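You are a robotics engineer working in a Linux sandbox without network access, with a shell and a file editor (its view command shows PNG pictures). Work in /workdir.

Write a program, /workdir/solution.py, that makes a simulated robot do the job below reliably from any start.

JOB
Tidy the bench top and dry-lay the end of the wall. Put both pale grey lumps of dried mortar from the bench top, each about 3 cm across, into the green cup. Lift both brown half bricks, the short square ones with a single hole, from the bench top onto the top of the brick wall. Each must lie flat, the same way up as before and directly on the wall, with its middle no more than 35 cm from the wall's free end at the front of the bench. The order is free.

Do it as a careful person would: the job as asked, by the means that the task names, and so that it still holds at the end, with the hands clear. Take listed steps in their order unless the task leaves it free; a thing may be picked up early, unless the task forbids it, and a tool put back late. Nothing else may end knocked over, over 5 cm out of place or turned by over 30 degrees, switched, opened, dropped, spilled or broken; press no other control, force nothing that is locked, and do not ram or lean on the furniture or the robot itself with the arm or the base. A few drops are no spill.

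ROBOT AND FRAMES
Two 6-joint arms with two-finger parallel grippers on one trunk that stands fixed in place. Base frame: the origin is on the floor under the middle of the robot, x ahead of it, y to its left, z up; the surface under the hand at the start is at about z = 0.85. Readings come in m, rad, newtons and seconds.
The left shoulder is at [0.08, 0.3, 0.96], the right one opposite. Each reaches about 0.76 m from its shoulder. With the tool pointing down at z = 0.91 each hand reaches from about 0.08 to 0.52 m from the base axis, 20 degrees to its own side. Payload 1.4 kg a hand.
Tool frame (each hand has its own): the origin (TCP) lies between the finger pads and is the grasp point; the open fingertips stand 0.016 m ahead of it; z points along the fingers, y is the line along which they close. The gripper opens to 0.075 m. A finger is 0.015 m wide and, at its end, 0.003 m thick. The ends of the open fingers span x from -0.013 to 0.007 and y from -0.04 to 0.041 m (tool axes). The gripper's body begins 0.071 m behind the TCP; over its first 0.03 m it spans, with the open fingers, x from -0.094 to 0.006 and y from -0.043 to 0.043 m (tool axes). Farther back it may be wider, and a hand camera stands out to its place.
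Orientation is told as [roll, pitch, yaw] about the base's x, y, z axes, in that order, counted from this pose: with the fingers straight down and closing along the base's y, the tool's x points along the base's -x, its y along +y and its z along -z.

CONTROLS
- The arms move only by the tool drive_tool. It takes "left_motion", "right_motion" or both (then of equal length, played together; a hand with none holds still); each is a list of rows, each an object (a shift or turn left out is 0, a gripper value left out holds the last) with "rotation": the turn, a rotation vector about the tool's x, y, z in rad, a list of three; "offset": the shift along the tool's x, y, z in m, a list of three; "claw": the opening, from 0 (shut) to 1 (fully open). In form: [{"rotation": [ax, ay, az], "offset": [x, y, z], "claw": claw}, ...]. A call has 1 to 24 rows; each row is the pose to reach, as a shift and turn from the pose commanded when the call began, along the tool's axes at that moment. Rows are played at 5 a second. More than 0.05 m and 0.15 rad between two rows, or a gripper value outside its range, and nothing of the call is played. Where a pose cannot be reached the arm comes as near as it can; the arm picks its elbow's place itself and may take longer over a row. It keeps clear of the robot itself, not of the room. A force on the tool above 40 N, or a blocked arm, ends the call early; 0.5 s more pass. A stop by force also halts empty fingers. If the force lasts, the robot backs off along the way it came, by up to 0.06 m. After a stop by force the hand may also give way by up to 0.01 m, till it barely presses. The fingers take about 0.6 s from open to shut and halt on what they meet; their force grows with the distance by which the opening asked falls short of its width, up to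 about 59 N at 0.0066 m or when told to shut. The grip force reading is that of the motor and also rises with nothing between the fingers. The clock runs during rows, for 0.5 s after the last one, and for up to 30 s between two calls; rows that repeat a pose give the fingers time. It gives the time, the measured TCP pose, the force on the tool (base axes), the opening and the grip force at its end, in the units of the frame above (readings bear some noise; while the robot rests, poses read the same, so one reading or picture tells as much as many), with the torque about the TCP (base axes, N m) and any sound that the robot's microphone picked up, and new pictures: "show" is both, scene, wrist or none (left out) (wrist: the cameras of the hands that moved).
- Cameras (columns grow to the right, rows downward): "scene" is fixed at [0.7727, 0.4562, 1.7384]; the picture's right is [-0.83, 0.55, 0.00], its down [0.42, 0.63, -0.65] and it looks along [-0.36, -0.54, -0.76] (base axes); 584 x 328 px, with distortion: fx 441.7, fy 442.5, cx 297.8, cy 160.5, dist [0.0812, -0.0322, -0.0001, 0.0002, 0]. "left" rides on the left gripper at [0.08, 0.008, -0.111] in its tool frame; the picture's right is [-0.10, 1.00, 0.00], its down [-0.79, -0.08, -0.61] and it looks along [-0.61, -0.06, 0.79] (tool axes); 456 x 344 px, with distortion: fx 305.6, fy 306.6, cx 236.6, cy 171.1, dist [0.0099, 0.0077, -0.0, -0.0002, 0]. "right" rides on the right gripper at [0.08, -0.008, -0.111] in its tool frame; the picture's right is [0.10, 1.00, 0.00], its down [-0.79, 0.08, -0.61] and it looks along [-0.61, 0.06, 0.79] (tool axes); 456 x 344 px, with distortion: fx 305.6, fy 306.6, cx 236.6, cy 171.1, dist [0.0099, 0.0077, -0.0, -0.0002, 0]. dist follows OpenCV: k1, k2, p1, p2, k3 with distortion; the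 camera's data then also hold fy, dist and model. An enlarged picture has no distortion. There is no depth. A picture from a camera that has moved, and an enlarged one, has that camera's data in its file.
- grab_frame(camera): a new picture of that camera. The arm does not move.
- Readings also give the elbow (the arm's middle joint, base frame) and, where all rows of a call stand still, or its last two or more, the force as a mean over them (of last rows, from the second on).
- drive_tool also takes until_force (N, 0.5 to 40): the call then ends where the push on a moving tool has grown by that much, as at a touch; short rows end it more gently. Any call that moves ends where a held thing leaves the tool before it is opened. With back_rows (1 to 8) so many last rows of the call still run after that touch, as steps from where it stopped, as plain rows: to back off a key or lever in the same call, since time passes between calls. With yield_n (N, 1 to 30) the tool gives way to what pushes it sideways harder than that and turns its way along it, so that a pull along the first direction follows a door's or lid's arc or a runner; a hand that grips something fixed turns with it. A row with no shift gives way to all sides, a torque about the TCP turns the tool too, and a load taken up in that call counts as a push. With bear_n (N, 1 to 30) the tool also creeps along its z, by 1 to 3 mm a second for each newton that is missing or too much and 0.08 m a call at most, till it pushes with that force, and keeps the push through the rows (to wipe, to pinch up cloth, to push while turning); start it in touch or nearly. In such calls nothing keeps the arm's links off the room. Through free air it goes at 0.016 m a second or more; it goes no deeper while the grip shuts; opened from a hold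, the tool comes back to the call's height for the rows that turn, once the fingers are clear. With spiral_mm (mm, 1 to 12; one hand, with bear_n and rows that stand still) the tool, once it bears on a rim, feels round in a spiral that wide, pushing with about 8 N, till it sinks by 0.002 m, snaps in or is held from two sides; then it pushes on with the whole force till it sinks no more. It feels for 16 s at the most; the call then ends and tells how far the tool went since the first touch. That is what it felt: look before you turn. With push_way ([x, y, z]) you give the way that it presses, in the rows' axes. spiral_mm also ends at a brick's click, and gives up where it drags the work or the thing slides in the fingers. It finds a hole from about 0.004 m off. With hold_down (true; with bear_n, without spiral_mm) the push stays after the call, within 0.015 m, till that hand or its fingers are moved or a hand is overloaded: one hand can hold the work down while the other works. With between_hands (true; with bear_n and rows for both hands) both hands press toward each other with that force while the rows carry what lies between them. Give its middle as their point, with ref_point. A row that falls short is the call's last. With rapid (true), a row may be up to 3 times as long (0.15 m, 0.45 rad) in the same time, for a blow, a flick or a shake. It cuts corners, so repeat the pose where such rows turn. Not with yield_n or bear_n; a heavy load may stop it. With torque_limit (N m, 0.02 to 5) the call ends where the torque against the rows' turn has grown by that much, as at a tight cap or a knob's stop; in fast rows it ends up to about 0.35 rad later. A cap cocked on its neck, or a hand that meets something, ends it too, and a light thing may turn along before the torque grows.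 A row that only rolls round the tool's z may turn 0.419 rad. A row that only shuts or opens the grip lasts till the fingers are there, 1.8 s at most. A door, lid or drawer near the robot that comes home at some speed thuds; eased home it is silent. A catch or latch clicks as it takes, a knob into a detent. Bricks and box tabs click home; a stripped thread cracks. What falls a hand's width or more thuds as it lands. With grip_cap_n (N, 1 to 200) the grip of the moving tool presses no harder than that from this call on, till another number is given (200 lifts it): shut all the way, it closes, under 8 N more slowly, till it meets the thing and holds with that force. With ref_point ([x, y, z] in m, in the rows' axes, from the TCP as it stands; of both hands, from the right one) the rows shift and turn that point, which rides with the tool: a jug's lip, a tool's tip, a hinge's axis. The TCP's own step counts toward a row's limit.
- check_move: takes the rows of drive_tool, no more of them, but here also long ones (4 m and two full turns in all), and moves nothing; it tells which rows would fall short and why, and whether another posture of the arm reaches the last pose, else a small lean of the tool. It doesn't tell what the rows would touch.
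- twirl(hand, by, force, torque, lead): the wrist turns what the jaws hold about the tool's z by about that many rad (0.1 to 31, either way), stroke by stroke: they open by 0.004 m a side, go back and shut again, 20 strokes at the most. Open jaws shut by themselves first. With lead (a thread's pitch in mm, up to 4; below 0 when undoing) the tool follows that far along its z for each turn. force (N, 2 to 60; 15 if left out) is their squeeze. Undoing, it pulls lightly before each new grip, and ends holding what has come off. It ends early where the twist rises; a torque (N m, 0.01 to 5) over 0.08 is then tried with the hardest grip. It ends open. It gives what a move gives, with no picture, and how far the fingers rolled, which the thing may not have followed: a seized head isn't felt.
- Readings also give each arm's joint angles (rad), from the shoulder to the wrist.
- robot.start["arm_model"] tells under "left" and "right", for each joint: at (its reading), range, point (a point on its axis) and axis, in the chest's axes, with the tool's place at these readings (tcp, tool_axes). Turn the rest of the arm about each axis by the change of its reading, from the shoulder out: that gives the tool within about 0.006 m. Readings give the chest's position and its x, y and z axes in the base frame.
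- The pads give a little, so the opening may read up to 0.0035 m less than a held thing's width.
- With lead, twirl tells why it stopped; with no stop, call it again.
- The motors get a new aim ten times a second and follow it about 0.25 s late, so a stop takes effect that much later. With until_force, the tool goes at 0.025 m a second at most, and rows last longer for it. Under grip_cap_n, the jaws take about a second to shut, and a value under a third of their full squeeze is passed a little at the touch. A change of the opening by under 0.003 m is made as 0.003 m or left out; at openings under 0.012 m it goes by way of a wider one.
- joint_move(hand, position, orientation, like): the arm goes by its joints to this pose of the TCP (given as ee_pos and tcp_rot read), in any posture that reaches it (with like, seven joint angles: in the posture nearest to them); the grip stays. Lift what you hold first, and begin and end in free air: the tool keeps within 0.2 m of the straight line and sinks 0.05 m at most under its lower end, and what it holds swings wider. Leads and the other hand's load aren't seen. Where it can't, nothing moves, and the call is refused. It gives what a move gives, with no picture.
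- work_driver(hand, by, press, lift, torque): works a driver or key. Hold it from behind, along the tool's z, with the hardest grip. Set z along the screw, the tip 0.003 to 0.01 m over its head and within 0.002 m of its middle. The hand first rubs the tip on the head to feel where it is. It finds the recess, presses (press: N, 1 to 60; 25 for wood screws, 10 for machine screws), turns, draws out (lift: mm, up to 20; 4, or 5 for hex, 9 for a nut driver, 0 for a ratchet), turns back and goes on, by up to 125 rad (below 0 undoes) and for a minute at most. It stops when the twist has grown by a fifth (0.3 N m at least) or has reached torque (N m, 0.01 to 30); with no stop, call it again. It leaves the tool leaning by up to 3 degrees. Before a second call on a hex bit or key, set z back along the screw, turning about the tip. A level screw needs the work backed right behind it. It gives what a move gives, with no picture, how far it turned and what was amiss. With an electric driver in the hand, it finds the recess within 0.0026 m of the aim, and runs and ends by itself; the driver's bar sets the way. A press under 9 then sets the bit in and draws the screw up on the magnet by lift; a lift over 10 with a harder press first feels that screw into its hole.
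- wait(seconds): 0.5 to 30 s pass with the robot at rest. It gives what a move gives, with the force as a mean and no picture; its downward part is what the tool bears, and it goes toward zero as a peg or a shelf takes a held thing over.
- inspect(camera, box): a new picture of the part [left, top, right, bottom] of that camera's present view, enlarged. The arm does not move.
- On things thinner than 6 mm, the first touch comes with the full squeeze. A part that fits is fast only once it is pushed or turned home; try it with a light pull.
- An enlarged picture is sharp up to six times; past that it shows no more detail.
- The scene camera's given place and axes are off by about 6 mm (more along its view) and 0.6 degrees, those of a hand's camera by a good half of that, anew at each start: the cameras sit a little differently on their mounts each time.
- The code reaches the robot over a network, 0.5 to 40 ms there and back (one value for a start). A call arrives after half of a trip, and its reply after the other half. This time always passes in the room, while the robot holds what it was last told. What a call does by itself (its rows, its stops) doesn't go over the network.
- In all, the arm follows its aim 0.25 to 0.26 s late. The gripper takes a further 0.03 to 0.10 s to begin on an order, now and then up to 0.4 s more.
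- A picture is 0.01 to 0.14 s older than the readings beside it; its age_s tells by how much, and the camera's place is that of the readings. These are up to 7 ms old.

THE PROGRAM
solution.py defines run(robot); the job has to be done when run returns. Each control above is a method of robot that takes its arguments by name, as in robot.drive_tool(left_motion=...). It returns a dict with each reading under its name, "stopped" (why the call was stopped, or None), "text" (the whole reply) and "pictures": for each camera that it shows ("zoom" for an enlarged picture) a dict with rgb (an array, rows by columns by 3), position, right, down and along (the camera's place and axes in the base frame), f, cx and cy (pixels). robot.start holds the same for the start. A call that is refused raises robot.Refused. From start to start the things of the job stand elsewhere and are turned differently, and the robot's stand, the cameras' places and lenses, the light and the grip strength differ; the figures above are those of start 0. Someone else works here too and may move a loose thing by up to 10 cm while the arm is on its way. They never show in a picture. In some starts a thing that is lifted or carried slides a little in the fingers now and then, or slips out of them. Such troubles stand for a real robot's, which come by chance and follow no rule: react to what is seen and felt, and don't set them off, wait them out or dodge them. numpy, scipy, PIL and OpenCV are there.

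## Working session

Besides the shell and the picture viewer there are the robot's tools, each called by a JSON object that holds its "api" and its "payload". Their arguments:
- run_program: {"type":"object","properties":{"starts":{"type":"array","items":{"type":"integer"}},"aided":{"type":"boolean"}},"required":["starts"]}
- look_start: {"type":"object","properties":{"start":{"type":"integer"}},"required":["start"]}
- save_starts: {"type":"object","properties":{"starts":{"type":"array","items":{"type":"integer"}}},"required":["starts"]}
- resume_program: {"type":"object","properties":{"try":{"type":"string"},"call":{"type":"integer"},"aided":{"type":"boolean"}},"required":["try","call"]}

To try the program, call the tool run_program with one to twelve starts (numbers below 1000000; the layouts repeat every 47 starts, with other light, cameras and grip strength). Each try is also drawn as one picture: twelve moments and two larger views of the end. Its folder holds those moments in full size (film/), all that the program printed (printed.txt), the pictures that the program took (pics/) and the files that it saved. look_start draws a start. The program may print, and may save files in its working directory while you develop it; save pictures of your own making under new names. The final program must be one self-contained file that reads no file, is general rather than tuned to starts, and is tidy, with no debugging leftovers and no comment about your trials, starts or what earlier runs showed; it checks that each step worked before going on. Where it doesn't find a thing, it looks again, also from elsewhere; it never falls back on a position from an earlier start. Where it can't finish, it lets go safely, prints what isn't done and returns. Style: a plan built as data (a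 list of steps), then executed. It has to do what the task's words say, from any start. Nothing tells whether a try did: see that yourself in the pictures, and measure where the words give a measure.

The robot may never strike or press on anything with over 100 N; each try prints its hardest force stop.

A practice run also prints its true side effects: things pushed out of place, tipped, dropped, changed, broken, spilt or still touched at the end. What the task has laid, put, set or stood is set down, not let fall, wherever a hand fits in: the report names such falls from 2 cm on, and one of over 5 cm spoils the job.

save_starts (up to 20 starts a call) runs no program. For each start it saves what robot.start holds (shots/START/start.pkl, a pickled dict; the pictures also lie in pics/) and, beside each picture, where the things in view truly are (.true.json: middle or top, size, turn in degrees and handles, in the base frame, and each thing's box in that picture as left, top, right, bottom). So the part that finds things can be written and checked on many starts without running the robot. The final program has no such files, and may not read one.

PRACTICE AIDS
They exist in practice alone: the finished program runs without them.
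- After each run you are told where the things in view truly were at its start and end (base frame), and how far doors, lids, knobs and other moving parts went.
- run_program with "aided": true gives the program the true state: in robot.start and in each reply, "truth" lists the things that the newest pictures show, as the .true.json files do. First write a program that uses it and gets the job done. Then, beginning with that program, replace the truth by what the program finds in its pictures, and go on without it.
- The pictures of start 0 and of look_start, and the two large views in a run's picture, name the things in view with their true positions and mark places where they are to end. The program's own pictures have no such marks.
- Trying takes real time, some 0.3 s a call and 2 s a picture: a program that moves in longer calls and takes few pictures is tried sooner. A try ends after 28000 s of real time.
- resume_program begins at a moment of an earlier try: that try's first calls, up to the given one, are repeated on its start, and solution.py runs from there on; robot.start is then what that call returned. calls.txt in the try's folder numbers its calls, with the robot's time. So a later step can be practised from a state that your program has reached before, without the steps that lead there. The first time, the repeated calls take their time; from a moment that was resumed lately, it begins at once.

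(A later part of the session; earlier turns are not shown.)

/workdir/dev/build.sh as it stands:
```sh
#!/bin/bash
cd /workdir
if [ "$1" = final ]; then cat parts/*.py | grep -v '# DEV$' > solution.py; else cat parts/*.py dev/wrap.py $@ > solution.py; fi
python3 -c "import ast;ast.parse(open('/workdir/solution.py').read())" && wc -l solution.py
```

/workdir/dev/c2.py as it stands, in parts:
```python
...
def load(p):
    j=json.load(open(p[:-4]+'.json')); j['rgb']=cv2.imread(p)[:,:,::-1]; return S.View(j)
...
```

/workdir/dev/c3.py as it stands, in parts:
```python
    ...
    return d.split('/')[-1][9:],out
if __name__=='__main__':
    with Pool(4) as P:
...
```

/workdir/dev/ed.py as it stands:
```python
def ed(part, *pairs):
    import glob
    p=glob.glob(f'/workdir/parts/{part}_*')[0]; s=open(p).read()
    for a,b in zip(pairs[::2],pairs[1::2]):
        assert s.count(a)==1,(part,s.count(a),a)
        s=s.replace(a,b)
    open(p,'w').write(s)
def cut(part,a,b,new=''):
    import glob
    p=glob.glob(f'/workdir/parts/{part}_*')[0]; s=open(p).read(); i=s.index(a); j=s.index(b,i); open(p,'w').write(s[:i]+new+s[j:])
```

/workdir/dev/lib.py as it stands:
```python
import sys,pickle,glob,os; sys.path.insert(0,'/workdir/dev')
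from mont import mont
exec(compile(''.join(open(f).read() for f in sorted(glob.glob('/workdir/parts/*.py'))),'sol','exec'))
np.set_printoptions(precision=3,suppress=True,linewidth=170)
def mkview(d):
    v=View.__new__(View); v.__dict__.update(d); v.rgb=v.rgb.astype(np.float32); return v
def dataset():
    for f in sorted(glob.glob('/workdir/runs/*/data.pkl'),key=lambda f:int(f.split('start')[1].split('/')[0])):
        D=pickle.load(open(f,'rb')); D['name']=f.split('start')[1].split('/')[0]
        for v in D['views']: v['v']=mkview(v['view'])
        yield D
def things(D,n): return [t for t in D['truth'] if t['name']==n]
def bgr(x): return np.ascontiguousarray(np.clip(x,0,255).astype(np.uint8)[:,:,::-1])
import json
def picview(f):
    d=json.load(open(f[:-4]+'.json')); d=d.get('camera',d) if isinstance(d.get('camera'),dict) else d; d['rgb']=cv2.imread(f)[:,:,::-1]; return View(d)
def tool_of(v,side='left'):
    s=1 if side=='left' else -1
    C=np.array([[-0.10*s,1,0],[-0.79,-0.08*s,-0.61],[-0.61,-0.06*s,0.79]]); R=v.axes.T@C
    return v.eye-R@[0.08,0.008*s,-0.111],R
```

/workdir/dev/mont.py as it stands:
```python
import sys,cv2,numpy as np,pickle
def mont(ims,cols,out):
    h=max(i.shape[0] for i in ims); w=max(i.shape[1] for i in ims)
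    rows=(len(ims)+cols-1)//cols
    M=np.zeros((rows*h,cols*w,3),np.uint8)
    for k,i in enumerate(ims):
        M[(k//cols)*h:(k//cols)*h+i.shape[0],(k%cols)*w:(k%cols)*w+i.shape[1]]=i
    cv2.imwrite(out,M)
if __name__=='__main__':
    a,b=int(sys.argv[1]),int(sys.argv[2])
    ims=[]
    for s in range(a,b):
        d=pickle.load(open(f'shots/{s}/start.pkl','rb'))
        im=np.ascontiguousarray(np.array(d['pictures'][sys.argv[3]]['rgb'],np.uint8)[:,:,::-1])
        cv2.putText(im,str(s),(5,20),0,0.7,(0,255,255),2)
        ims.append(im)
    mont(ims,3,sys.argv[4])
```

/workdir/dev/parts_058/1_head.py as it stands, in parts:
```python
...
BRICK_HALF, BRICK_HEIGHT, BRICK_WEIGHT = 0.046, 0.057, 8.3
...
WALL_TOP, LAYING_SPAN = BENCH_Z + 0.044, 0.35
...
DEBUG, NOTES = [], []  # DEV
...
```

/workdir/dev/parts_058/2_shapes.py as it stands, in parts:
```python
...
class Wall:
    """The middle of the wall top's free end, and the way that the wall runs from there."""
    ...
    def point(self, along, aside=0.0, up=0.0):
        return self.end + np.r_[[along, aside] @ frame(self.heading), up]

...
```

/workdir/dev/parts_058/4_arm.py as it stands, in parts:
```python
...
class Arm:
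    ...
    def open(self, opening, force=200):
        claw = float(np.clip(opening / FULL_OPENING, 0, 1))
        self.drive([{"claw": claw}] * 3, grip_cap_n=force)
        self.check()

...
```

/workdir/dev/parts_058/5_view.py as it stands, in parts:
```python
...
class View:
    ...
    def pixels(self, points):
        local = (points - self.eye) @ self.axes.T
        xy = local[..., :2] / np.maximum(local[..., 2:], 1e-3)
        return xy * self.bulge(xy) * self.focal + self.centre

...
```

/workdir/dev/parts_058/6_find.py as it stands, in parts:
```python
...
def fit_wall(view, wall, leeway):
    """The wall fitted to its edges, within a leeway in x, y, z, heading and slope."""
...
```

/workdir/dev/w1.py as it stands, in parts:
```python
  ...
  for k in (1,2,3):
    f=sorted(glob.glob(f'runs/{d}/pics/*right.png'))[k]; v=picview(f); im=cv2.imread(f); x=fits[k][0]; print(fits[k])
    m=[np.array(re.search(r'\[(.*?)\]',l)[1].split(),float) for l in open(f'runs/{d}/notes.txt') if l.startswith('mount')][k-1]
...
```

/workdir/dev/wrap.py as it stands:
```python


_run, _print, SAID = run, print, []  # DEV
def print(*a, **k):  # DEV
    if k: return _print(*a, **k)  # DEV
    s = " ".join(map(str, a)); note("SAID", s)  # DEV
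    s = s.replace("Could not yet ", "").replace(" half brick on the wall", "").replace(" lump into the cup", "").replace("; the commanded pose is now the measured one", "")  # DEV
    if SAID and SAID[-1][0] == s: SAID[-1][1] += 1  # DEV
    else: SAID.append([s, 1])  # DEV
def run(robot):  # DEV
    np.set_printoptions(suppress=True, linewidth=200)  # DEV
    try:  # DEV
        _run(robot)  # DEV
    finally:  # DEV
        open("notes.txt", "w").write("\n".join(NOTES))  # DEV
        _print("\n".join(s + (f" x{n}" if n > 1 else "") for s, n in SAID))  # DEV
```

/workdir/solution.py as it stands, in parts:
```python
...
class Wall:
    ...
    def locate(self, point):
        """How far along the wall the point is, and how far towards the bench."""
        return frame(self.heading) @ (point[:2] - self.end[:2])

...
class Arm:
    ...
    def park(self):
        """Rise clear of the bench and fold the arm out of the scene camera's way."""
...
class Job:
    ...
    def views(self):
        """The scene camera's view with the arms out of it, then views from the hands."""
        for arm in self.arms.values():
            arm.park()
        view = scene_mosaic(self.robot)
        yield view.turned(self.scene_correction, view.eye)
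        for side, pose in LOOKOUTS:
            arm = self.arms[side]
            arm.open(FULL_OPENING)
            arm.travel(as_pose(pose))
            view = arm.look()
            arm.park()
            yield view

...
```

{"api": "run_program", "payload": {"starts": [47000,47004,47008,47012,47016,47020,47024,47028,47032,47036,47040,47044]}}

```text
start 47000: the program ran to its end; ended at 272 s after 190 calls; force stops 0; side effects: none; picture: runs/058_start47000/film.png
truly, at the start (base frame, m): mortar dropping middle [0.504, -0.114, 0.86], turned -133.0 degrees; mixing cup middle [0.512, 0.122, 0.893], turned -149.0 degrees; mortar dropping middle [0.452, 0.011, 0.858], turned -155.0 degrees; half brick middle [0.557, -0.311, 0.878], turned -81.0 degrees; brick wall top top [0.5, -0.491, 0.894], turned -90.0 degrees; half brick middle [0.596, -0.13, 0.878], turned -90.0 degrees; mortared block middle [0.711, 0.235, 0.887], turned -88.0 degrees; face brick middle [0.711, 0.49, 0.878], turned -94.0 degrees; concrete block middle [0.711, -0.02, 0.878], turned -87.0 degrees
truly, at the end (base frame, m): mortar dropping middle [0.537, 0.106, 0.865], turned -152.0 degrees; mixing cup middle [0.516, 0.119, 0.893], turned -142.0 degrees; mortar dropping middle [0.516, 0.122, 0.862], turned 147.0 degrees; half brick middle [0.462, -0.484, 0.922], turned -92.0 degrees; brick wall top top [0.5, -0.491, 0.894], turned -90.0 degrees; half brick middle [0.343, -0.485, 0.922], turned -91.0 degrees
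The job is done.

start 47004: the program ran to its end; ended at 311 s after 233 calls; force stops 0; side effects: none; picture: runs/058_start47004/film.png
truly, at the start (base frame, m): mortar dropping middle [0.409, 0.042, 0.86], turned 170.0 degrees; mixing cup middle [0.434, 0.283, 0.893], turned 98.0 degrees; mortar dropping middle [0.517, 0.149, 0.858], turned 36.0 degrees; half brick middle [0.591, -0.261, 0.878], turned 177.0 degrees; brick wall top top [0.55, -0.441, 0.894], turned -90.0 degrees; half brick middle [0.417, -0.124, 0.878], turned -32.0 degrees; mortared block middle [0.61, 0.285, 0.887], turned -88.0 degrees; face brick middle [0.61, 0.54, 0.878], turned -94.0 degrees; concrete block middle [0.61, 0.03, 0.878], turned -87.0 degrees; jointing iron middle [0.72, 0.607, 0.864], turned 88.0 degrees; brick trowel middle [0.821, 0.066, 0.883], turned -22.0 degrees
truly, at the end (base frame, m): mortar dropping middle [0.501, 0.257, 0.864], turned 176.0 degrees; mixing cup middle [0.502, 0.258, 0.893], turned 97.0 degrees; mortar dropping middle [0.484, 0.281, 0.862], turned 30.0 degrees; half brick middle [0.407, -0.437, 0.922], turned -178.0 degrees; brick wall top top [0.55, -0.441, 0.894], turned -90.0 degrees; half brick middle [0.522, -0.438, 0.922], turned -89.0 degrees
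Could not yet lay the other half brick on the wall: stopped in row 5 (right hand): the held thing left the tool; the commanded pose is now the measured one
The job is done.

start 47008: the program ran to its end; ended at 403 s after 279 calls; force stops 0; side effects: none; picture: runs/058_start47008/film.png
truly, at the start (base frame, m): mortar dropping middle [0.54, -0.04, 0.86], turned -80.0 degrees; mixing cup middle [0.588, 0.268, 0.893], turned 70.0 degrees; mortar dropping middle [0.636, 0.073, 0.858], turned -178.0 degrees; half brick middle [0.556, -0.212, 0.878], turned 116.0 degrees; brick wall top top [0.65, -0.391, 0.894], turned -90.0 degrees; half brick middle [0.708, -0.101, 0.878], turned 149.0 degrees; mortared block middle [0.743, 0.335, 0.887], turned -88.0 degrees; concrete block middle [0.743, 0.08, 0.878], turned -87.0 degrees
truly, at the end (base frame, m): mortar dropping middle [0.597, 0.27, 0.864], turned -36.0 degrees; mixing cup middle [0.588, 0.268, 0.893], turned 70.0 degrees; mortar dropping middle [0.601, 0.264, 0.879], turned -165.0 degrees; half brick middle [0.641, -0.392, 0.922], turned 90.0 degrees; brick wall top top [0.65, -0.391, 0.894], turned -90.0 degrees; half brick middle [0.524, -0.389, 0.922], turned 91.0 degrees
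Could not yet put the other lump into the cup: it is no longer where it was mapped
The job is done.

start 47012: the program ran to its end; ended at 259 s after 184 calls; force stops 0; side effects: none; picture: runs/058_start47012/film.png
truly, at the start (base frame, m): mortar dropping middle [0.434, -0.104, 0.86], turned -129.0 degrees; mixing cup middle [0.414, 0.105, 0.893], turned -177.0 degrees; mortar dropping middle [0.553, 0.006, 0.858], turned 2.0 degrees; half brick middle [0.525, -0.239, 0.878], turned 107.0 degrees; brick wall top top [0.55, -0.441, 0.894], turned -90.0 degrees; half brick middle [0.575, -0.091, 0.878], turned 106.0 degrees; mortared block middle [0.715, 0.246, 0.887], turned -88.0 degrees; concrete block middle [0.715, -0.009, 0.878], turned -87.0 degrees
truly, at the end (base frame, m): mortar dropping middle [0.425, 0.122, 0.864], turned -131.0 degrees; mixing cup middle [0.414, 0.105, 0.893], turned -177.0 degrees; mortar dropping middle [0.405, 0.106, 0.862], turned -24.0 degrees; half brick middle [0.537, -0.448, 0.922], turned 93.0 degrees; brick wall top top [0.55, -0.441, 0.894], turned -90.0 degrees; half brick middle [0.417, -0.449, 0.922], turned 94.0 degrees
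The job is done.

start 47016: the program ran to its end; ended at 289 s after 210 calls; force stops 0; side effects: none; picture: runs/058_start47016/film.png
truly, at the start (base frame, m): mortar dropping middle [0.366, -0.07, 0.86], turned -169.0 degrees; mixing cup middle [0.38, 0.142, 0.893], turned -99.0 degrees; mortar dropping middle [0.507, 0.128, 0.858], turned -131.0 degrees; half brick middle [0.378, -0.178, 0.878], turned 148.0 degrees; brick wall top top [0.5, -0.441, 0.894], turned -90.0 degrees; half brick middle [0.455, -0.044, 0.878], turned -88.0 degrees; mortared block middle [0.607, 0.285, 0.887], turned -88.0 degrees; face brick middle [0.607, 0.54, 0.878], turned -94.0 degrees; concrete block middle [0.607, 0.03, 0.878], turned -87.0 degrees
truly, at the end (base frame, m): mortar dropping middle [0.376, 0.144, 0.864], turned 155.0 degrees; mixing cup middle [0.38, 0.142, 0.893], turned -99.0 degrees; mortar dropping middle [0.394, 0.168, 0.861], turned 157.0 degrees; half brick middle [0.489, -0.445, 0.922], turned 90.0 degrees; half brick middle [0.372, -0.443, 0.922], turned -90.0 degrees
The job is done.

start 47020: the program ran to its end; ended at 283 s after 204 calls; force stops 0; side effects: none; picture: runs/058_start47020/film.png
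truly, at the start (base frame, m): mortar dropping middle [0.451, -0.015, 0.86], turned 89.0 degrees; mixing cup middle [0.416, 0.175, 0.893], turned 98.0 degrees; mortar dropping middle [0.586, 0.096, 0.858], turned -41.0 degrees; half brick middle [0.572, -0.202, 0.878], turned -141.0 degrees; brick wall top top [0.55, -0.391, 0.894], turned -90.0 degrees; half brick middle [0.582, -0.058, 0.878], turned -111.0 degrees; mortared block middle [0.715, 0.293, 0.887], turned -88.0 degrees; face brick middle [0.715, 0.548, 0.878], turned -94.0 degrees; concrete block middle [0.715, 0.038, 0.878], turned -87.0 degrees
truly, at the end (base frame, m): mortar dropping middle [0.414, 0.176, 0.864], turned 119.0 degrees; mixing cup middle [0.417, 0.175, 0.893], turned 97.0 degrees; mortar dropping middle [0.44, 0.19, 0.862], turned -75.0 degrees; half brick middle [0.525, -0.385, 0.922], turned 179.0 degrees; half brick middle [0.411, -0.388, 0.922], turned 180.0 degrees
The job is done.

start 47024: the program ran to its end; ended at 305 s after 222 calls; force stops 0; side effects: none; picture: runs/058_start47024/film.png
truly, at the start (base frame, m): mortar dropping middle [0.543, 0.129, 0.86], turned -94.0 degrees; mixing cup middle [0.567, 0.261, 0.893], turned -3.0 degrees; mortar dropping middle [0.483, 0.179, 0.858], turned -10.0 degrees; half brick middle [0.57, -0.227, 0.878], turned -161.0 degrees; brick wall top top [0.65, -0.391, 0.894], turned -90.0 degrees; half brick middle [0.586, 0.003, 0.878], turned 121.0 degrees; mortared block middle [0.73, 0.335, 0.887], turned -88.0 degrees; concrete block middle [0.73, 0.08, 0.878], turned -87.0 degrees; face brick middle [0.73, 0.59, 0.878], turned -94.0 degrees
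truly, at the end (base frame, m): mortar dropping middle [0.579, 0.263, 0.864], turned -40.0 degrees; mixing cup middle [0.566, 0.261, 0.893], turned -4.0 degrees; mortar dropping middle [0.575, 0.258, 0.878], turned -28.0 degrees; half brick middle [0.635, -0.391, 0.922], turned -180.0 degrees; half brick middle [0.512, -0.389, 0.922], turned 91.0 degrees
Could not yet lay one half brick on the wall: it is no longer where it was mapped
The job is done.

start 47028: the program ran to its end; ended at 359 s after 253 calls; force stops 0; side effects: none; picture: runs/058_start47028/film.png
truly, at the start (base frame, m): mortar dropping middle [0.416, -0.064, 0.86], turned -120.0 degrees; mixing cup middle [0.554, 0.268, 0.893], turned -176.0 degrees; mortar dropping middle [0.507, 0.171, 0.858], turned -178.0 degrees; half brick middle [0.497, -0.187, 0.878], turned -166.0 degrees; brick wall top top [0.55, -0.391, 0.894], turned -90.0 degrees; half brick middle [0.511, -0.059, 0.878], turned 81.0 degrees; mortared block middle [0.715, 0.304, 0.887], turned -88.0 degrees; concrete block middle [0.715, 0.049, 0.878], turned -87.0 degrees; face brick middle [0.715, 0.559, 0.878], turned -94.0 degrees
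truly, at the end (base frame, m): mortar dropping middle [0.561, 0.267, 0.864], turned -33.0 degrees; mixing cup middle [0.551, 0.268, 0.893], turned -172.0 degrees; mortar dropping middle [0.542, 0.244, 0.862], turned 119.0 degrees; half brick middle [0.535, -0.391, 0.922], turned -177.0 degrees; half brick middle [0.418, -0.389, 0.922], turned 3.0 degrees
Could not yet lay the other half brick on the wall: stopped in row 7 (right hand): the held thing left the tool; the commanded pose is now the measured one
Could not yet put the other lump into the cup: the fingers closed to 15 mm, which is no proper hold
The job is done.

start 47032: the program ran to its end; ended at 271 s after 193 calls; force stops 0; side effects: none; picture: runs/058_start47032/film.png
truly, at the start (base frame, m): mortar dropping middle [0.523, 0.109, 0.86], turned 75.0 degrees; mixing cup middle [0.575, 0.338, 0.893], turned -168.0 degrees; mortar dropping middle [0.609, 0.099, 0.858], turned 66.0 degrees; half brick middle [0.575, -0.205, 0.878], turned -99.0 degrees; brick wall top top [0.55, -0.391, 0.894], turned -90.0 degrees; half brick middle [0.467, -0.049, 0.878], turned -37.0 degrees; mortared block middle [0.715, 0.309, 0.887], turned -88.0 degrees; concrete block middle [0.715, 0.054, 0.878], turned -87.0 degrees
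truly, at the end (base frame, m): mortar dropping middle [0.587, 0.343, 0.864], turned 160.0 degrees; mixing cup middle [0.575, 0.338, 0.893], turned -168.0 degrees; mortar dropping middle [0.552, 0.328, 0.861], turned 164.0 degrees; half brick middle [0.546, -0.393, 0.922], turned -92.0 degrees; half brick middle [0.426, -0.39, 0.922], turned -91.0 degrees
truly, parts that move: emergency stop slides from 0 (shut) to 8 (open) mm: 0 at the start, 0 to 0 on the way, 0 at the end; agitator switch turns from -40 (shut) to 40 (open) degrees: -40 at the start, -40 to -40 on the way, -40 at the end
The job is done.

start 47036: the program ran to its end; ended at 351 s after 258 calls; force stops 0; side effects: none; picture: runs/058_start47036/film.png
truly, at the start (base frame, m): mortar dropping middle [0.437, 0.083, 0.86], turned -7.0 degrees; mixing cup middle [0.46, 0.192, 0.893], turned -118.0 degrees; mortar dropping middle [0.524, 0.099, 0.858], turned 1.0 degrees; half brick middle [0.385, -0.206, 0.878], turned 52.0 degrees; brick wall top top [0.5, -0.441, 0.894], turned -90.0 degrees; half brick middle [0.475, -0.056, 0.878], turned -93.0 degrees; mortared block middle [0.612, 0.285, 0.887], turned -88.0 degrees; face brick middle [0.612, 0.54, 0.878], turned -94.0 degrees; concrete block middle [0.612, 0.03, 0.878], turned -87.0 degrees
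truly, at the end (base frame, m): mortar dropping middle [0.482, 0.176, 0.866], turned 60.0 degrees; mixing cup middle [0.46, 0.192, 0.893], turned -118.0 degrees; mortar dropping middle [0.455, 0.193, 0.862], turned -11.0 degrees; half brick middle [0.481, -0.437, 0.922], turned -2.0 degrees; half brick middle [0.361, -0.436, 0.922], turned -92.0 degrees
Could not yet put one lump into the cup: the fingers do not come down beside the lump
The job is done.

start 47040: the program ran to its end; ended at 337 s after 239 calls; force stops 0; side effects: none; picture: runs/058_start47040/film.png
truly, at the start (base frame, m): mortar dropping middle [0.454, 0.039, 0.86], turned 126.0 degrees; mixing cup middle [0.568, 0.204, 0.893], turned 19.0 degrees; mortar dropping middle [0.462, 0.122, 0.858], turned -46.0 degrees; half brick middle [0.643, -0.215, 0.878], turned 155.0 degrees; brick wall top top [0.6, -0.441, 0.894], turned -90.0 degrees; half brick middle [0.522, -0.087, 0.878], turned -10.0 degrees; mortared block middle [0.71, 0.285, 0.887], turned -88.0 degrees; face brick middle [0.71, 0.54, 0.878], turned -94.0 degrees; concrete block middle [0.71, 0.03, 0.878], turned -87.0 degrees
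truly, at the end (base frame, m): mortar dropping middle [0.578, 0.2, 0.864], turned 150.0 degrees; mixing cup middle [0.569, 0.202, 0.893], turned 20.0 degrees; mortar dropping middle [0.597, 0.205, 0.865], turned -45.0 degrees; half brick middle [0.473, -0.438, 0.922], turned -180.0 degrees; half brick middle [0.588, -0.436, 0.922], turned 0.0 degrees
The job is done.

start 47044: the program ran to its end; ended at 256 s after 178 calls; force stops 0; side effects: none; picture: runs/058_start47044/film.png
truly, at the start (base frame, m): mortar dropping middle [0.446, 0.029, 0.86], turned 3.0 degrees; mixing cup middle [0.54, 0.167, 0.893], turned 170.0 degrees; mortar dropping middle [0.5, 0.009, 0.858], turned -38.0 degrees; half brick middle [0.54, -0.186, 0.878], turned 89.0 degrees; brick wall top top [0.5, -0.391, 0.894], turned -90.0 degrees; half brick middle [0.55, -0.067, 0.878], turned -90.0 degrees; mortared block middle [0.665, 0.298, 0.887], turned -88.0 degrees; face brick middle [0.665, 0.553, 0.878], turned -94.0 degrees; concrete block middle [0.665, 0.043, 0.878], turned -87.0 degrees
truly, at the end (base frame, m): mortar dropping middle [0.549, 0.166, 0.864], turned -9.0 degrees; mixing cup middle [0.54, 0.167, 0.893], turned 170.0 degrees; mortar dropping middle [0.545, 0.162, 0.878], turned -35.0 degrees; half brick middle [0.359, -0.39, 0.922], turned 91.0 degrees; brick wall top top [0.5, -0.391, 0.894], turned -90.0 degrees; half brick middle [0.476, -0.394, 0.922], turned -88.0 degrees
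The job is done.
```

```bash
cd /workdir/dev; python3 - <<'EOF'
from lib import *
for t in json.load(open(glob.glob('/workdir/shots/0/**/*scene.true.json',recursive=True)[0])) if True else []:
    if isinstance(t,dict) and ('wall' in t['name'] or 'goal' in t['name']): print(t)
d='/workdir/runs/058_start47000/pics/'
ps=sorted(glob.glob(d+'*right.png'))[1:]
w=Wall(np.array([.311,-.491,WALL_TOP]),0.0); ims=[]
for p,l in zip(ps[:2],(.06,.025)):
    v=picview(p); w2=fit_wall(v,w,[l,.05,.025,.12,.1]); print(p[-14:],NOTES[-1],w2)
    im=bgr(v.rgb)
    for ww,c in ((w2,(0,255,255)),):
        pts=v.pixels(np.array([ww.point(a,s*BRICK_HALF) for a,s in ((.25,-1),(0,-1),(0,1),(.25,1))]))
        cv2.polylines(im,[np.int32(pts)],False,c,1)
    ims.append(im); w=w2
ims.append(cv2.imread(ps[-1]))
mont(ims,3,'m.png')
EOF
```

```text
/012_right.png wall fit [ 0.31  -0.484  0.901  0.052 -0.032] -0.6495 51 Wall(end=array([ 0.317, -0.486,  0.894]), heading=np.float64(0.052351331308630934))
/014_right.png wall fit [ 0.312 -0.488  0.873  0.029 -0.097] -0.7493 53 Wall(end=array([ 0.295, -0.486,  0.894]), heading=np.float64(0.028622479984994276))
```

View /workdir/dev/m.png

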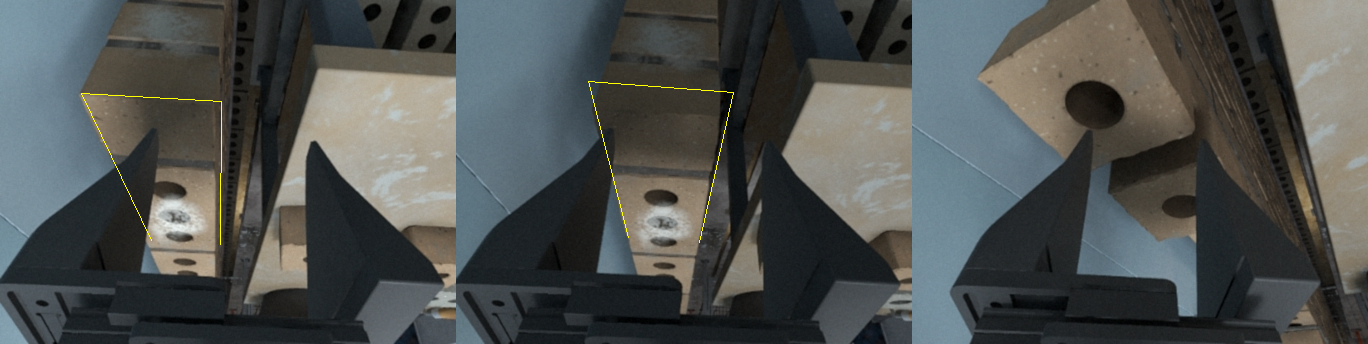

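```bash
cd /workdir/dev; cat > wf6.py <<'EOF'
from lib import *
from multiprocessing import Pool
def one(d):
    ps=sorted(glob.glob(d+'/pics/*right.png'))[1:3]
    v1,v2=map(picview,ps)
    pl,R=tool_of(v1,'right')
    w=Wall(np.array([pl[0]+.025,pl[1]-.06,WALL_TOP]),0.0)
    a=fit_wall(v1,w,[.06,.05,.025,.12,.1]); n1=NOTES[-1]
    if a is None: return None
    b=fit_wall(v2,a,[.025,.05,.025,.12,.1]); n2=NOTES[-1]
    if b is None: return None
    m=(a.end+b.end)/2
    t=np.array([.31+.05*round((m[0]-.31)/.05),-.391+.05*round((m[1]+.391)/.05)])
    f=lambda n:[float(x) for x in n.replace('[',' ').replace(']',' ').split()[2:8]]
    return d.split('start')[1],a.end[:2]-t,b.end[:2]-t,np.array(f(n1))-[*t,WALL_TOP,0,0,0],np.array(f(n2))-[*t,WALL_TOP,0,0,0]
if __name__=='__main__':
    with Pool(4) as P: R=[r for r in P.map(one,sorted(glob.glob('/workdir/runs/05[3-8]_*')+glob.glob('/workdir/runs/04[123]_*'))) if r]
    pickle.dump(R,open('wf6.pkl','wb'))
    A=np.array([r[1] for r in R])*1000;B=np.array([r[2] for r in R])*1000
    F2=np.array([r[4] for r in R])*1000
    for n,x in (('beside',A[:,0]),('above',B[:,0]),('mean',(A+B)[:,0]/2),('max',np.maximum(A,B)[:,0]),('raw above',F2[:,0]),('y beside',A[:,1]),('y above',B[:,1])): print(n,len(x),x.mean().round(1),x.std().round(1),np.sort(x)[[0,1,2,-3,-2,-1]].round())
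    for r in R:
        if abs(r[1][0]-r[2][0])>.011 or abs(r[2][0])>.014: print(r[0],r[1],r[2],r[3],r[4])
EOF
python3 wf6.py; grep -o '"[^"]*wall top"[^}]*' $(find ../shots/0 -name '*scene.true.json' | head -1) | head -3; python3 -c "
import json,glob
d=json.load(open(glob.glob('/workdir/shots/0/**/*scene.true.json',recursive=True)[0])); print([t for t in (d if isinstance(d,list) else d.get('things',d.values())) if 'wall' in str(t) or 'goal' in str(t)])" | cut -c1-700
```

```text
beside 108 2.3 9.1 [-33. -18. -17.  19.  25.  27.]
above 108 1.4 9.4 [-32. -24. -18.  19.  20.  23.]
mean 108 1.9 8.8 [-24. -21. -19.  20.  21.  24.]
max 108 3.6 8.7 [-18. -17. -15.  20.  25.  27.]
raw above 108 2.1 7.2 [-39. -15. -12.  13.  15.  15.]
y beside 108 -0.2 7.2 [-25. -21. -17.  14.  14.  14.]
y above 108 -2.1 7.2 [-23. -21. -18.  12.  13.  15.]
164 [ 0.019 -0.013] [ 0.02  -0.017] [ 0.001 -0.004  0.019 -0.03  -0.099 -0.621] [ 0.006 -0.015  0.015 -0.03  -0.09  -0.842]
191 [-0.033 -0.025] [-0.015 -0.023] [-0.04  -0.02   0.025 -0.036  0.094 -0.502] [-0.008 -0.016 -0.018 -0.129  0.097 -0.452]
201 [-0.006 -0.002] [-0.032  0.004] [ 0.001 -0.005 -0.007 -0.044  0.005 -0.648] [-0.015  0.003 -0.022 -0.086 -0.099 -0.756]
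209 [-0.018 -0.011] [-0.024 -0.015] [-0.038 -0.002  0.021  0.034 -0.092 -0.635] [-0.039 -0.014  0.015  0.022 -0.086 -0.756]
251 [ 0.027 -0.021] [ 0.016 -0.018] [-0.001 -0.01   0.024  0.013  0.002 -0.628] [ 0.002 -0.016  0.014  0.004 -0.017 -0.777]
252 [-0.017  0.009] [-0.018  0.009] [-0.012  0.008 -0.006 -0.055 -0.07  -0.634] [-0.005  0.008 -0.013 -0.05   0.052 -0.803]
256 [ 0.019 -0.009] [ 0.014 -0.013] [ 0.012 -0.006  0.008  0.034 -0.056 -0.663] [ 0.006 -0.012  0.009  0.025 -0.067 -0.807]
258 [ 0.025 -0.014] [ 0.023 -0.017] [ 0.011 -0.008  0.013 -0.033 -0.086 -0.62 ] [ 0.013 -0.016  0.01  -0.025 -0.093 -0.782]
33 [0.01  0.001] [ 0.016 -0.004] [ 0.007  0.002  0.003 -0.019 -0.042 -0.642] [ 0.012 -0.004  0.004 -0.029 -0.043 -0.766]
35 [0.01  0.005] [ 0.015 -0.   ] [ 0.007  0.006  0.004 -0.005 -0.055 -0.633] [ 0.008  0.001  0.007  0.008 -0.064 -0.757]
37 [0.007 0.001] [-0.008 -0.001] [ 0.     0.003  0.008  0.026 -0.058 -0.646] [-0.005 -0.001 -0.003 -0.01  -0.08  -0.747]
38 [ 0.003 -0.   ] [-0.014 -0.003] [-0.017  0.009  0.025  0.025 -0.058 -0.644] [-0.008 -0.004 -0.008 -0.005 -0.099 -0.732]
37 [0.007 0.   ] [-0.008 -0.002] [ 0.     0.003  0.008  0.027 -0.054 -0.643] [-0.004 -0.002 -0.005 -0.006 -0.089 -0.739]
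43 [ 0.018 -0.007] [ 0.019 -0.006] [ 0.01  -0.004  0.008 -0.004 -0.034 -0.651] [ 0.01  -0.006  0.009 -0.015 -0.034 -0.786]
81 [0.008 0.   ] [-0.011  0.004] [ 0.012 -0.001 -0.004  0.001 -0.044 -0.638] [ 0.001  0.003 -0.013 -0.029 -0.097 -0.724]
84 [0.014 0.003] [ 0.015 -0.004] [ 0.006  0.006  0.008  0.027 -0.024 -0.692] [ 0.015 -0.004  0.     0.008 -0.041 -0.82 ]
47004 [ 0.011 -0.002] [-0.006 -0.002] [ 0.005  0.001  0.008  0.002 -0.1   -0.664] [ 0.    -0.003 -0.007 -0.04  -0.099 -0.717]
"brick wall top", "top": [0.5, -0.491, 0.894], "size": [0.092, 0.34], "yaw": -90.0
[{'name': 'brick wall top', 'top': [0.5, -0.491, 0.894], 'size': [0.092, 0.34], 'yaw': -90.0}]
```

```bash
cd /workdir/dev; cat > r.py <<'EOF'
from ed import *
ed(8, '''        arm.park()
        return above
''', '''        arm.park()
        # In shade the end face may pass for the top, so the farther of the two ends counts.
        return above and replace(above, end=above.point(max(above.locate(beside.end)[0], 0.0)))
''')
EOF
python3 r.py; cd ..; dev/build.sh final; awk 'length>100' solution.py; cp -r parts dev/parts_059; md5sum solution.py
```

```text
1545 solution.py
72b73c77692c7c3c238e7af3f53a020e  solution.py
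```

{"api": "run_program", "payload": {"starts": [47000,47001,47005,47009,47013,47017,47021,47025,47029,47033,47037,47043]}}

```text
start 47000: the program ran to its end; ended at 354 s after 241 calls; force stops 0; side effects: none; picture: runs/059_start47000/film.png
truly, at the start (base frame, m): mortar dropping middle [0.504, -0.114, 0.86], turned -133.0 degrees; mixing cup middle [0.512, 0.122, 0.893], turned -149.0 degrees; mortar dropping middle [0.452, 0.011, 0.858], turned -155.0 degrees; half brick middle [0.557, -0.311, 0.878], turned -81.0 degrees; brick wall top top [0.5, -0.491, 0.894], turned -90.0 degrees; half brick middle [0.596, -0.13, 0.878], turned -90.0 degrees; mortared block middle [0.711, 0.235, 0.887], turned -88.0 degrees; face brick middle [0.711, 0.49, 0.878], turned -94.0 degrees; concrete block middle [0.711, -0.02, 0.878], turned -87.0 degrees
truly, at the end (base frame, m): mortar dropping middle [0.494, 0.137, 0.864], turned 54.0 degrees; mixing cup middle [0.513, 0.122, 0.893], turned -148.0 degrees; mortar dropping middle [0.518, 0.12, 0.862], turned 143.0 degrees; half brick middle [0.485, -0.482, 0.922], turned -91.0 degrees; half brick middle [0.367, -0.487, 0.922], turned -92.0 degrees
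Could not yet put the other lump into the cup: stopped in row 7 (left hand): the held thing left the tool; the commanded pose is now the measured one
Could not yet put the other lump into the cup: no view shows any lumps that could be tried
The job is done.

start 47001: the program ran to its end; ended at 264 s after 180 calls; force stops 0; side effects: none; picture: runs/059_start47001/film.png
truly, at the start (base frame, m): mortar dropping middle [0.332, 0.078, 0.86], turned 121.0 degrees; mixing cup middle [0.42, 0.222, 0.893], turned 170.0 degrees; mortar dropping middle [0.444, 0.038, 0.858], turned 65.0 degrees; half brick middle [0.46, -0.254, 0.878], turned -74.0 degrees; brick wall top top [0.5, -0.441, 0.894], turned -90.0 degrees; half brick middle [0.421, -0.085, 0.878], turned -90.0 degrees; mortared block middle [0.625, 0.285, 0.887], turned -88.0 degrees; face brick middle [0.625, 0.54, 0.878], turned -94.0 degrees; concrete block middle [0.625, 0.03, 0.878], turned -87.0 degrees; jointing iron middle [0.735, 0.607, 0.864], turned 88.0 degrees; brick trowel middle [0.836, 0.066, 0.883], turned -22.0 degrees; emergency stop middle [0.877, 0.52, 0.905], slid to 0.0 (shut 0.0, open 0.008)
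truly, at the end (base frame, m): mortar dropping middle [0.423, 0.219, 0.864], turned 133.0 degrees; mixing cup middle [0.42, 0.22, 0.893], turned 172.0 degrees; mortar dropping middle [0.391, 0.212, 0.863], turned 84.0 degrees; half brick middle [0.48, -0.439, 0.922], turned -88.0 degrees; brick wall top top [0.5, -0.441, 0.894], turned -90.0 degrees; half brick middle [0.362, -0.439, 0.922], turned -88.0 degrees
truly, parts that move: emergency stop slides from 0 (shut) to 8 (open) mm: 0 at the start, 0 to 0 on the way, 0 at the end
The job is done.

start 47005: the program ran to its end; ended at 312 s after 215 calls; force stops 0; side effects: none; picture: runs/059_start47005/film.png
truly, at the start (base frame, m): mortar dropping middle [0.521, 0.206, 0.86], turned 92.0 degrees; mixing cup middle [0.569, 0.318, 0.893], turned 160.0 degrees; mortar dropping middle [0.529, 0.012, 0.858], turned 124.0 degrees; half brick middle [0.525, -0.189, 0.878], turned -31.0 degrees; brick wall top top [0.55, -0.391, 0.894], turned -90.0 degrees; half brick middle [0.654, -0.03, 0.878], turned -90.0 degrees; mortared block middle [0.769, 0.335, 0.887], turned -88.0 degrees; concrete block middle [0.769, 0.08, 0.878], turned -87.0 degrees
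truly, at the end (base frame, m): mortar dropping middle [0.581, 0.321, 0.864], turned 35.0 degrees; mixing cup middle [0.569, 0.318, 0.893], turned 160.0 degrees; mortar dropping middle [0.581, 0.316, 0.878], turned 165.0 degrees; half brick middle [0.535, -0.384, 0.922], turned -92.0 degrees; half brick middle [0.416, -0.386, 0.922], turned -91.0 degrees
truly, parts that move: emergency stop slides from 0 (shut) to 8 (open) mm: 0 at the start, 0 to 0 on the way, 0 at the end; agitator switch turns from -40 (shut) to 40 (open) degrees: -40 at the start, -40 to -40 on the way, -40 at the end
The job is done.

start 47009: the program ran to its end; ended at 359 s after 264 calls; force stops 1, the hardest at 40 N; side effects: none; picture: runs/059_start47009/film.png
truly, at the start (base frame, m): mortar dropping middle [0.601, 0.109, 0.86], turned -80.0 degrees; mixing cup middle [0.577, 0.256, 0.893], turned -171.0 degrees; mortar dropping middle [0.485, 0.141, 0.858], turned 162.0 degrees; half brick middle [0.506, -0.18, 0.878], turned 162.0 degrees; brick wall top top [0.65, -0.391, 0.894], turned -90.0 degrees; half brick middle [0.553, -0.015, 0.878], turned -45.0 degrees; mortared block middle [0.734, 0.335, 0.887], turned -88.0 degrees; concrete block middle [0.734, 0.08, 0.878], turned -87.0 degrees; face brick middle [0.734, 0.59, 0.878], turned -94.0 degrees
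truly, at the end (base frame, m): mortar dropping middle [0.552, 0.26, 0.861], turned -132.0 degrees; mixing cup middle [0.577, 0.256, 0.893], turned -171.0 degrees; mortar dropping middle [0.59, 0.255, 0.862], turned 163.0 degrees; half brick middle [0.643, -0.391, 0.922], turned -179.0 degrees; half brick middle [0.518, -0.389, 0.922], turned -89.0 degrees
Could not yet lay one half brick on the wall: it is no longer where it was mapped
Could not yet lay one half brick on the wall: stopped in row 7 (right hand): the held thing left the tool; the commanded pose is now the measured one
Could not yet lay one half brick on the wall: stopped in row 2 (right hand): the force on the tool passed its limit at 40 N (the readings are from after the stop); the commanded pose is now the measured one
The job is done.

start 47013: the program ran to its end; ended at 319 s after 226 calls; force stops 0; side effects: none; picture: runs/059_start47013/film.png
truly, at the start (base frame, m): mortar dropping middle [0.515, -0.053, 0.86], turned 156.0 degrees; mixing cup middle [0.563, 0.242, 0.893], turned 36.0 degrees; mortar dropping middle [0.59, 0.078, 0.858], turned 47.0 degrees; half brick middle [0.598, -0.189, 0.878], turned -158.0 degrees; brick wall top top [0.65, -0.391, 0.894], turned -90.0 degrees; half brick middle [0.6, -0.03, 0.878], turned -90.0 degrees; mortared block middle [0.715, 0.335, 0.887], turned -88.0 degrees; concrete block middle [0.715, 0.08, 0.878], turned -87.0 degrees; face brick middle [0.715, 0.59, 0.878], turned -94.0 degrees
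truly, at the end (base frame, m): mortar dropping middle [0.57, 0.243, 0.864], turned 170.0 degrees; mixing cup middle [0.563, 0.242, 0.893], turned 36.0 degrees; mortar dropping middle [0.565, 0.252, 0.876], turned 34.0 degrees; half brick middle [0.64, -0.39, 0.922], turned -177.0 degrees; half brick middle [0.515, -0.392, 0.922], turned -86.0 degrees
The job is done.

start 47017: the program ran to its end; ended at 316 s after 226 calls; force stops 0; side effects: none; picture: runs/059_start47017/film.png
truly, at the start (base frame, m): mortar dropping middle [0.526, 0.033, 0.86], turned -118.0 degrees; mixing cup middle [0.514, 0.256, 0.893], turned 2.0 degrees; mortar dropping middle [0.438, -0.017, 0.858], turned -120.0 degrees; half brick middle [0.586, -0.257, 0.878], turned 159.0 degrees; brick wall top top [0.6, -0.441, 0.894], turned -90.0 degrees; half brick middle [0.651, -0.131, 0.878], turned 93.0 degrees; mortared block middle [0.656, 0.285, 0.887], turned -88.0 degrees; concrete block middle [0.656, 0.03, 0.878], turned -87.0 degrees; face brick middle [0.656, 0.54, 0.878], turned -94.0 degrees
truly, at the end (base frame, m): mortar dropping middle [0.503, 0.266, 0.872], turned -9.0 degrees; mixing cup middle [0.514, 0.256, 0.893], turned 2.0 degrees; mortar dropping middle [0.512, 0.255, 0.862], turned -142.0 degrees; half brick middle [0.569, -0.437, 0.922], turned -177.0 degrees; brick wall top top [0.6, -0.441, 0.894], turned -90.0 degrees; half brick middle [0.453, -0.437, 0.922], turned 94.0 degrees
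The job is done.

start 47021: the program ran to its end; ended at 268 s after 198 calls; force stops 0; side effects: none; picture: runs/059_start47021/film.png
truly, at the start (base frame, m): mortar dropping middle [0.383, 0.043, 0.86], turned -65.0 degrees; mixing cup middle [0.474, 0.247, 0.893], turned -74.0 degrees; mortar dropping middle [0.432, 0.095, 0.858], turned 148.0 degrees; half brick middle [0.526, -0.195, 0.878], turned -56.0 degrees; brick wall top top [0.5, -0.391, 0.894], turned -90.0 degrees; half brick middle [0.513, -0.046, 0.878], turned 99.0 degrees; mortared block middle [0.665, 0.301, 0.887], turned -88.0 degrees; concrete block middle [0.665, 0.046, 0.878], turned -87.0 degrees; face brick middle [0.665, 0.556, 0.878], turned -94.0 degrees
truly, at the end (base frame, m): mortar dropping middle [0.46, 0.247, 0.871], turned -38.0 degrees; mixing cup middle [0.474, 0.247, 0.893], turned -74.0 degrees; mortar dropping middle [0.479, 0.25, 0.862], turned 157.0 degrees; half brick middle [0.502, -0.402, 0.922], turned -91.0 degrees; half brick middle [0.39, -0.396, 0.922], turned 89.0 degrees
Could not yet lay the other half brick on the wall: the hand's camera does not show the half brick
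The job is done.

start 47025: the program ran to its end; ended at 300 s after 206 calls; force stops 0; side effects: none; picture: runs/059_start47025/film.png
truly, at the start (base frame, m): mortar dropping middle [0.487, -0.068, 0.86], turned 22.0 degrees; mixing cup middle [0.552, 0.325, 0.893], turned -92.0 degrees; mortar dropping middle [0.576, 0.106, 0.858], turned -108.0 degrees; half brick middle [0.655, -0.196, 0.878], turned -53.0 degrees; brick wall top top [0.65, -0.391, 0.894], turned -90.0 degrees; half brick middle [0.603, -0.041, 0.878], turned -107.0 degrees; mortared block middle [0.739, 0.335, 0.887], turned -88.0 degrees; concrete block middle [0.739, 0.08, 0.878], turned -87.0 degrees; face brick middle [0.739, 0.59, 0.878], turned -94.0 degrees
truly, at the end (base frame, m): mortar dropping middle [0.554, 0.335, 0.864], turned 40.0 degrees; mixing cup middle [0.552, 0.325, 0.893], turned -92.0 degrees; mortar dropping middle [0.579, 0.318, 0.863], turned -151.0 degrees; half brick middle [0.632, -0.392, 0.922], turned -90.0 degrees; half brick middle [0.514, -0.391, 0.922], turned -179.0 degrees
The job is done.

start 47029: the program ran to its end; ended at 269 s after 193 calls; force stops 0; side effects: none; picture: runs/059_start47029/film.png
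truly, at the start (base frame, m): mortar dropping middle [0.464, 0.141, 0.86], turned -177.0 degrees; mixing cup middle [0.397, 0.244, 0.893], turned -21.0 degrees; mortar dropping middle [0.519, 0.07, 0.858], turned 167.0 degrees; half brick middle [0.528, -0.155, 0.878], turned -171.0 degrees; brick wall top top [0.5, -0.391, 0.894], turned -90.0 degrees; half brick middle [0.396, -0.073, 0.878], turned -15.0 degrees; mortared block middle [0.631, 0.335, 0.887], turned -88.0 degrees; concrete block middle [0.631, 0.08, 0.878], turned -87.0 degrees; face brick middle [0.631, 0.59, 0.878], turned -94.0 degrees; brick trowel middle [0.842, 0.116, 0.883], turned -22.0 degrees
truly, at the end (base frame, m): mortar dropping middle [0.388, 0.249, 0.869], turned -172.0 degrees; mixing cup middle [0.397, 0.244, 0.893], turned -21.0 degrees; mortar dropping middle [0.409, 0.243, 0.862], turned 157.0 degrees; half brick middle [0.486, -0.391, 0.922], turned 180.0 degrees; brick wall top top [0.5, -0.391, 0.894], turned -90.0 degrees; half brick middle [0.367, -0.39, 0.922], turned -90.0 degrees
Could not yet lay the other half brick on the wall: the hand's camera does not show the half brick
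The job is done.

start 47033: the program ran to its end; ended at 395 s after 289 calls; force stops 0; side effects: none; picture: runs/059_start47033/film.png
truly, at the start (base frame, m): mortar dropping middle [0.492, 0.023, 0.86], turned 112.0 degrees; mixing cup middle [0.572, 0.306, 0.893], turned 172.0 degrees; mortar dropping middle [0.502, 0.157, 0.858], turned -69.0 degrees; half brick middle [0.533, -0.127, 0.878], turned -143.0 degrees; brick wall top top [0.55, -0.391, 0.894], turned -90.0 degrees; half brick middle [0.604, 0.012, 0.878], turned 158.0 degrees; concrete block middle [0.773, 0.08, 0.878], turned -87.0 degrees
truly, at the end (base frame, m): mortar dropping middle [0.588, 0.311, 0.864], turned 164.0 degrees; mixing cup middle [0.572, 0.307, 0.893], turned 171.0 degrees; mortar dropping middle [0.578, 0.28, 0.86], turned 5.0 degrees; half brick middle [0.542, -0.391, 0.922], turned -179.0 degrees; half brick middle [0.422, -0.389, 0.922], turned 92.0 degrees
truly, parts that move: emergency stop slides from 0 (shut) to 8 (open) mm: 0 at the start, 0 to 0 on the way, 0 at the end; agitator switch turns from -40 (shut) to 40 (open) degrees: -40 at the start, -40 to -40 on the way, -40 at the end
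Could not yet lay one half brick on the wall: stopped in row 10 (right hand): the held thing left the tool; the commanded pose is now the measured one
Could not yet lay the other half brick on the wall: stopped in row 16 (right hand): the held thing left the tool; the commanded pose is now the measured one
The job is done.

start 47037: the program ran to its end; ended at 332 s after 233 calls; force stops 0; side effects: none; picture: runs/059_start47037/film.png
truly, at the start (base frame, m): mortar dropping middle [0.42, -0.097, 0.86], turned 130.0 degrees; mixing cup middle [0.361, 0.201, 0.893], turned -124.0 degrees; mortar dropping middle [0.433, 0.073, 0.858], turned -58.0 degrees; half brick middle [0.492, -0.263, 0.878], turned 160.0 degrees; brick wall top top [0.5, -0.441, 0.894], turned -90.0 degrees; half brick middle [0.511, -0.027, 0.878], turned -90.0 degrees; mortared block middle [0.632, 0.285, 0.887], turned -88.0 degrees; face brick middle [0.632, 0.54, 0.878], turned -94.0 degrees; concrete block middle [0.632, 0.03, 0.878], turned -87.0 degrees; brick trowel middle [0.843, 0.066, 0.883], turned -22.0 degrees
truly, at the end (base frame, m): mortar dropping middle [0.338, 0.218, 0.866], turned -61.0 degrees; mixing cup middle [0.362, 0.201, 0.893], turned -124.0 degrees; mortar dropping middle [0.368, 0.201, 0.862], turned 176.0 degrees; half brick middle [0.5, -0.443, 0.922], turned 180.0 degrees; half brick middle [0.382, -0.445, 0.922], turned -90.0 degrees
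Could not yet put one lump into the cup: the fingers closed to 0 mm, which is no proper hold
The job is done.

start 47043: the program ran to its end; ended at 308 s after 230 calls; force stops 0; side effects: none; picture: runs/059_start47043/film.png
truly, at the start (base frame, m): mortar dropping middle [0.482, 0.191, 0.86], turned 28.0 degrees; mixing cup middle [0.644, 0.281, 0.893], turned 113.0 degrees; mortar dropping middle [0.615, 0.137, 0.858], turned 156.0 degrees; half brick middle [0.545, -0.157, 0.878], turned -8.0 degrees; brick wall top top [0.65, -0.391, 0.894], turned -90.0 degrees; half brick middle [0.552, 0.021, 0.878], turned -41.0 degrees; mortared block middle [0.774, 0.335, 0.887], turned -88.0 degrees; concrete block middle [0.774, 0.08, 0.878], turned -87.0 degrees
truly, at the end (base frame, m): mortar dropping middle [0.657, 0.295, 0.868], turned 3.0 degrees; mixing cup middle [0.644, 0.281, 0.893], turned 113.0 degrees; half brick middle [0.651, -0.394, 0.922], turned 3.0 degrees; half brick middle [0.536, -0.395, 0.922], turned -87.0 degrees
Could not yet lay the other half brick on the wall: it is no longer where it was mapped
The job is done.
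```

```bash
cd /workdir/dev; awk 'NR>=30 && NR<=85{printf "%s:%s:%s ", $1,$2,substr($4,1,4)}' ../runs/059_start47009/calls.txt; echo; ls ../runs/059_start47009/pics/*.png | xargs -n1 basename | head -42 | tr '\n' ' '; ls ../runs/059_start47009/film | tr '\n' ' '; python3 - <<'EOF'
from lib import *
d='/workdir/runs/059_start47009/'
ps=sorted(glob.glob(d+'pics/*right.png'))[6:14]
ims=[]
for p in ps:
    v=picview(p); pl,R=tool_of(v,'right'); im=cv2.resize(bgr(v.rgb),(320,241)); cv2.putText(im,p[-13:-10]+str(pl.round(3)),(3,15),0,0.5,(0,255,255),1); ims.append(im)
mont(ims,4,'m.png')
EOF
```

```text
30:37.5:insp 31:37.6:insp 32:42.0:driv 33:42.1:grab 34:45.5:driv 35:46.5:driv 36:46.5:grab 37:48.1:driv 38:49.0:driv 39:49.0:grab 40:50.9:driv 41:51.8:driv 42:52.7:driv 43:53.7:driv 44:54.6:driv 45:56.9:driv 46:57.9:driv 47:58.8:driv 48:60.1:driv 49:62.3:driv 50:64.0:driv 51:65.5:wait 52:69.9:driv 53:70.6:join 54:72.1:driv 55:72.2:insp 56:72.2:insp 57:72.2:insp 58:72.2:insp 59:76.8:driv 60:76.8:grab 61:79.9:driv 62:80.8:driv 63:80.8:grab 64:82.4:driv 65:83.3:driv 66:83.4:grab 67:85.2:driv 68:86.1:driv 69:87.1:driv 70:89.4:driv 71:90.3:driv 72:91.3:driv 73:92.3:driv 74:93.9:wait 75:99.0:driv 76:99.7:join 77:100.9:driv 78:100.9:insp 79:100.9:insp 80:101.0:insp 81:101.0:insp 82:105.7:driv 83:105.7:grab 84:108.4:driv 85:109.4:driv 
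000_left.png 000_right.png 000_scene.png 006_zoom.png 007_zoom.png 008_zoom.png 009_zoom.png 012_right.png 014_right.png 019_zoom.png 020_zoom.png 021_zoom.png 022_zoom.png 025_right.png 029_right.png 034_zoom.png 035_zoom.png 036_zoom.png 037_zoom.png 039_right.png 043_right.png 046_right.png 066_zoom.png 067_zoom.png 068_zoom.png 069_zoom.png 072_right.png 075_right.png 079_right.png 093_zoom.png 094_zoom.png 095_zoom.png 096_zoom.png 099_right.png 103_right.png 107_right.png 133_right.png 138_zoom.png 139_zoom.png 140_zoom.png 141_zoom.png 143_right.png 00_0s.png 01_20s.png 02_46s.png 03_62s.png 04_89s.png 05_112s.png 06_142s.png 07_171s.png 08_219s.png 09_257s.png 10_322s.png 11_359s.png xargs: basename: terminated by signal 13
```

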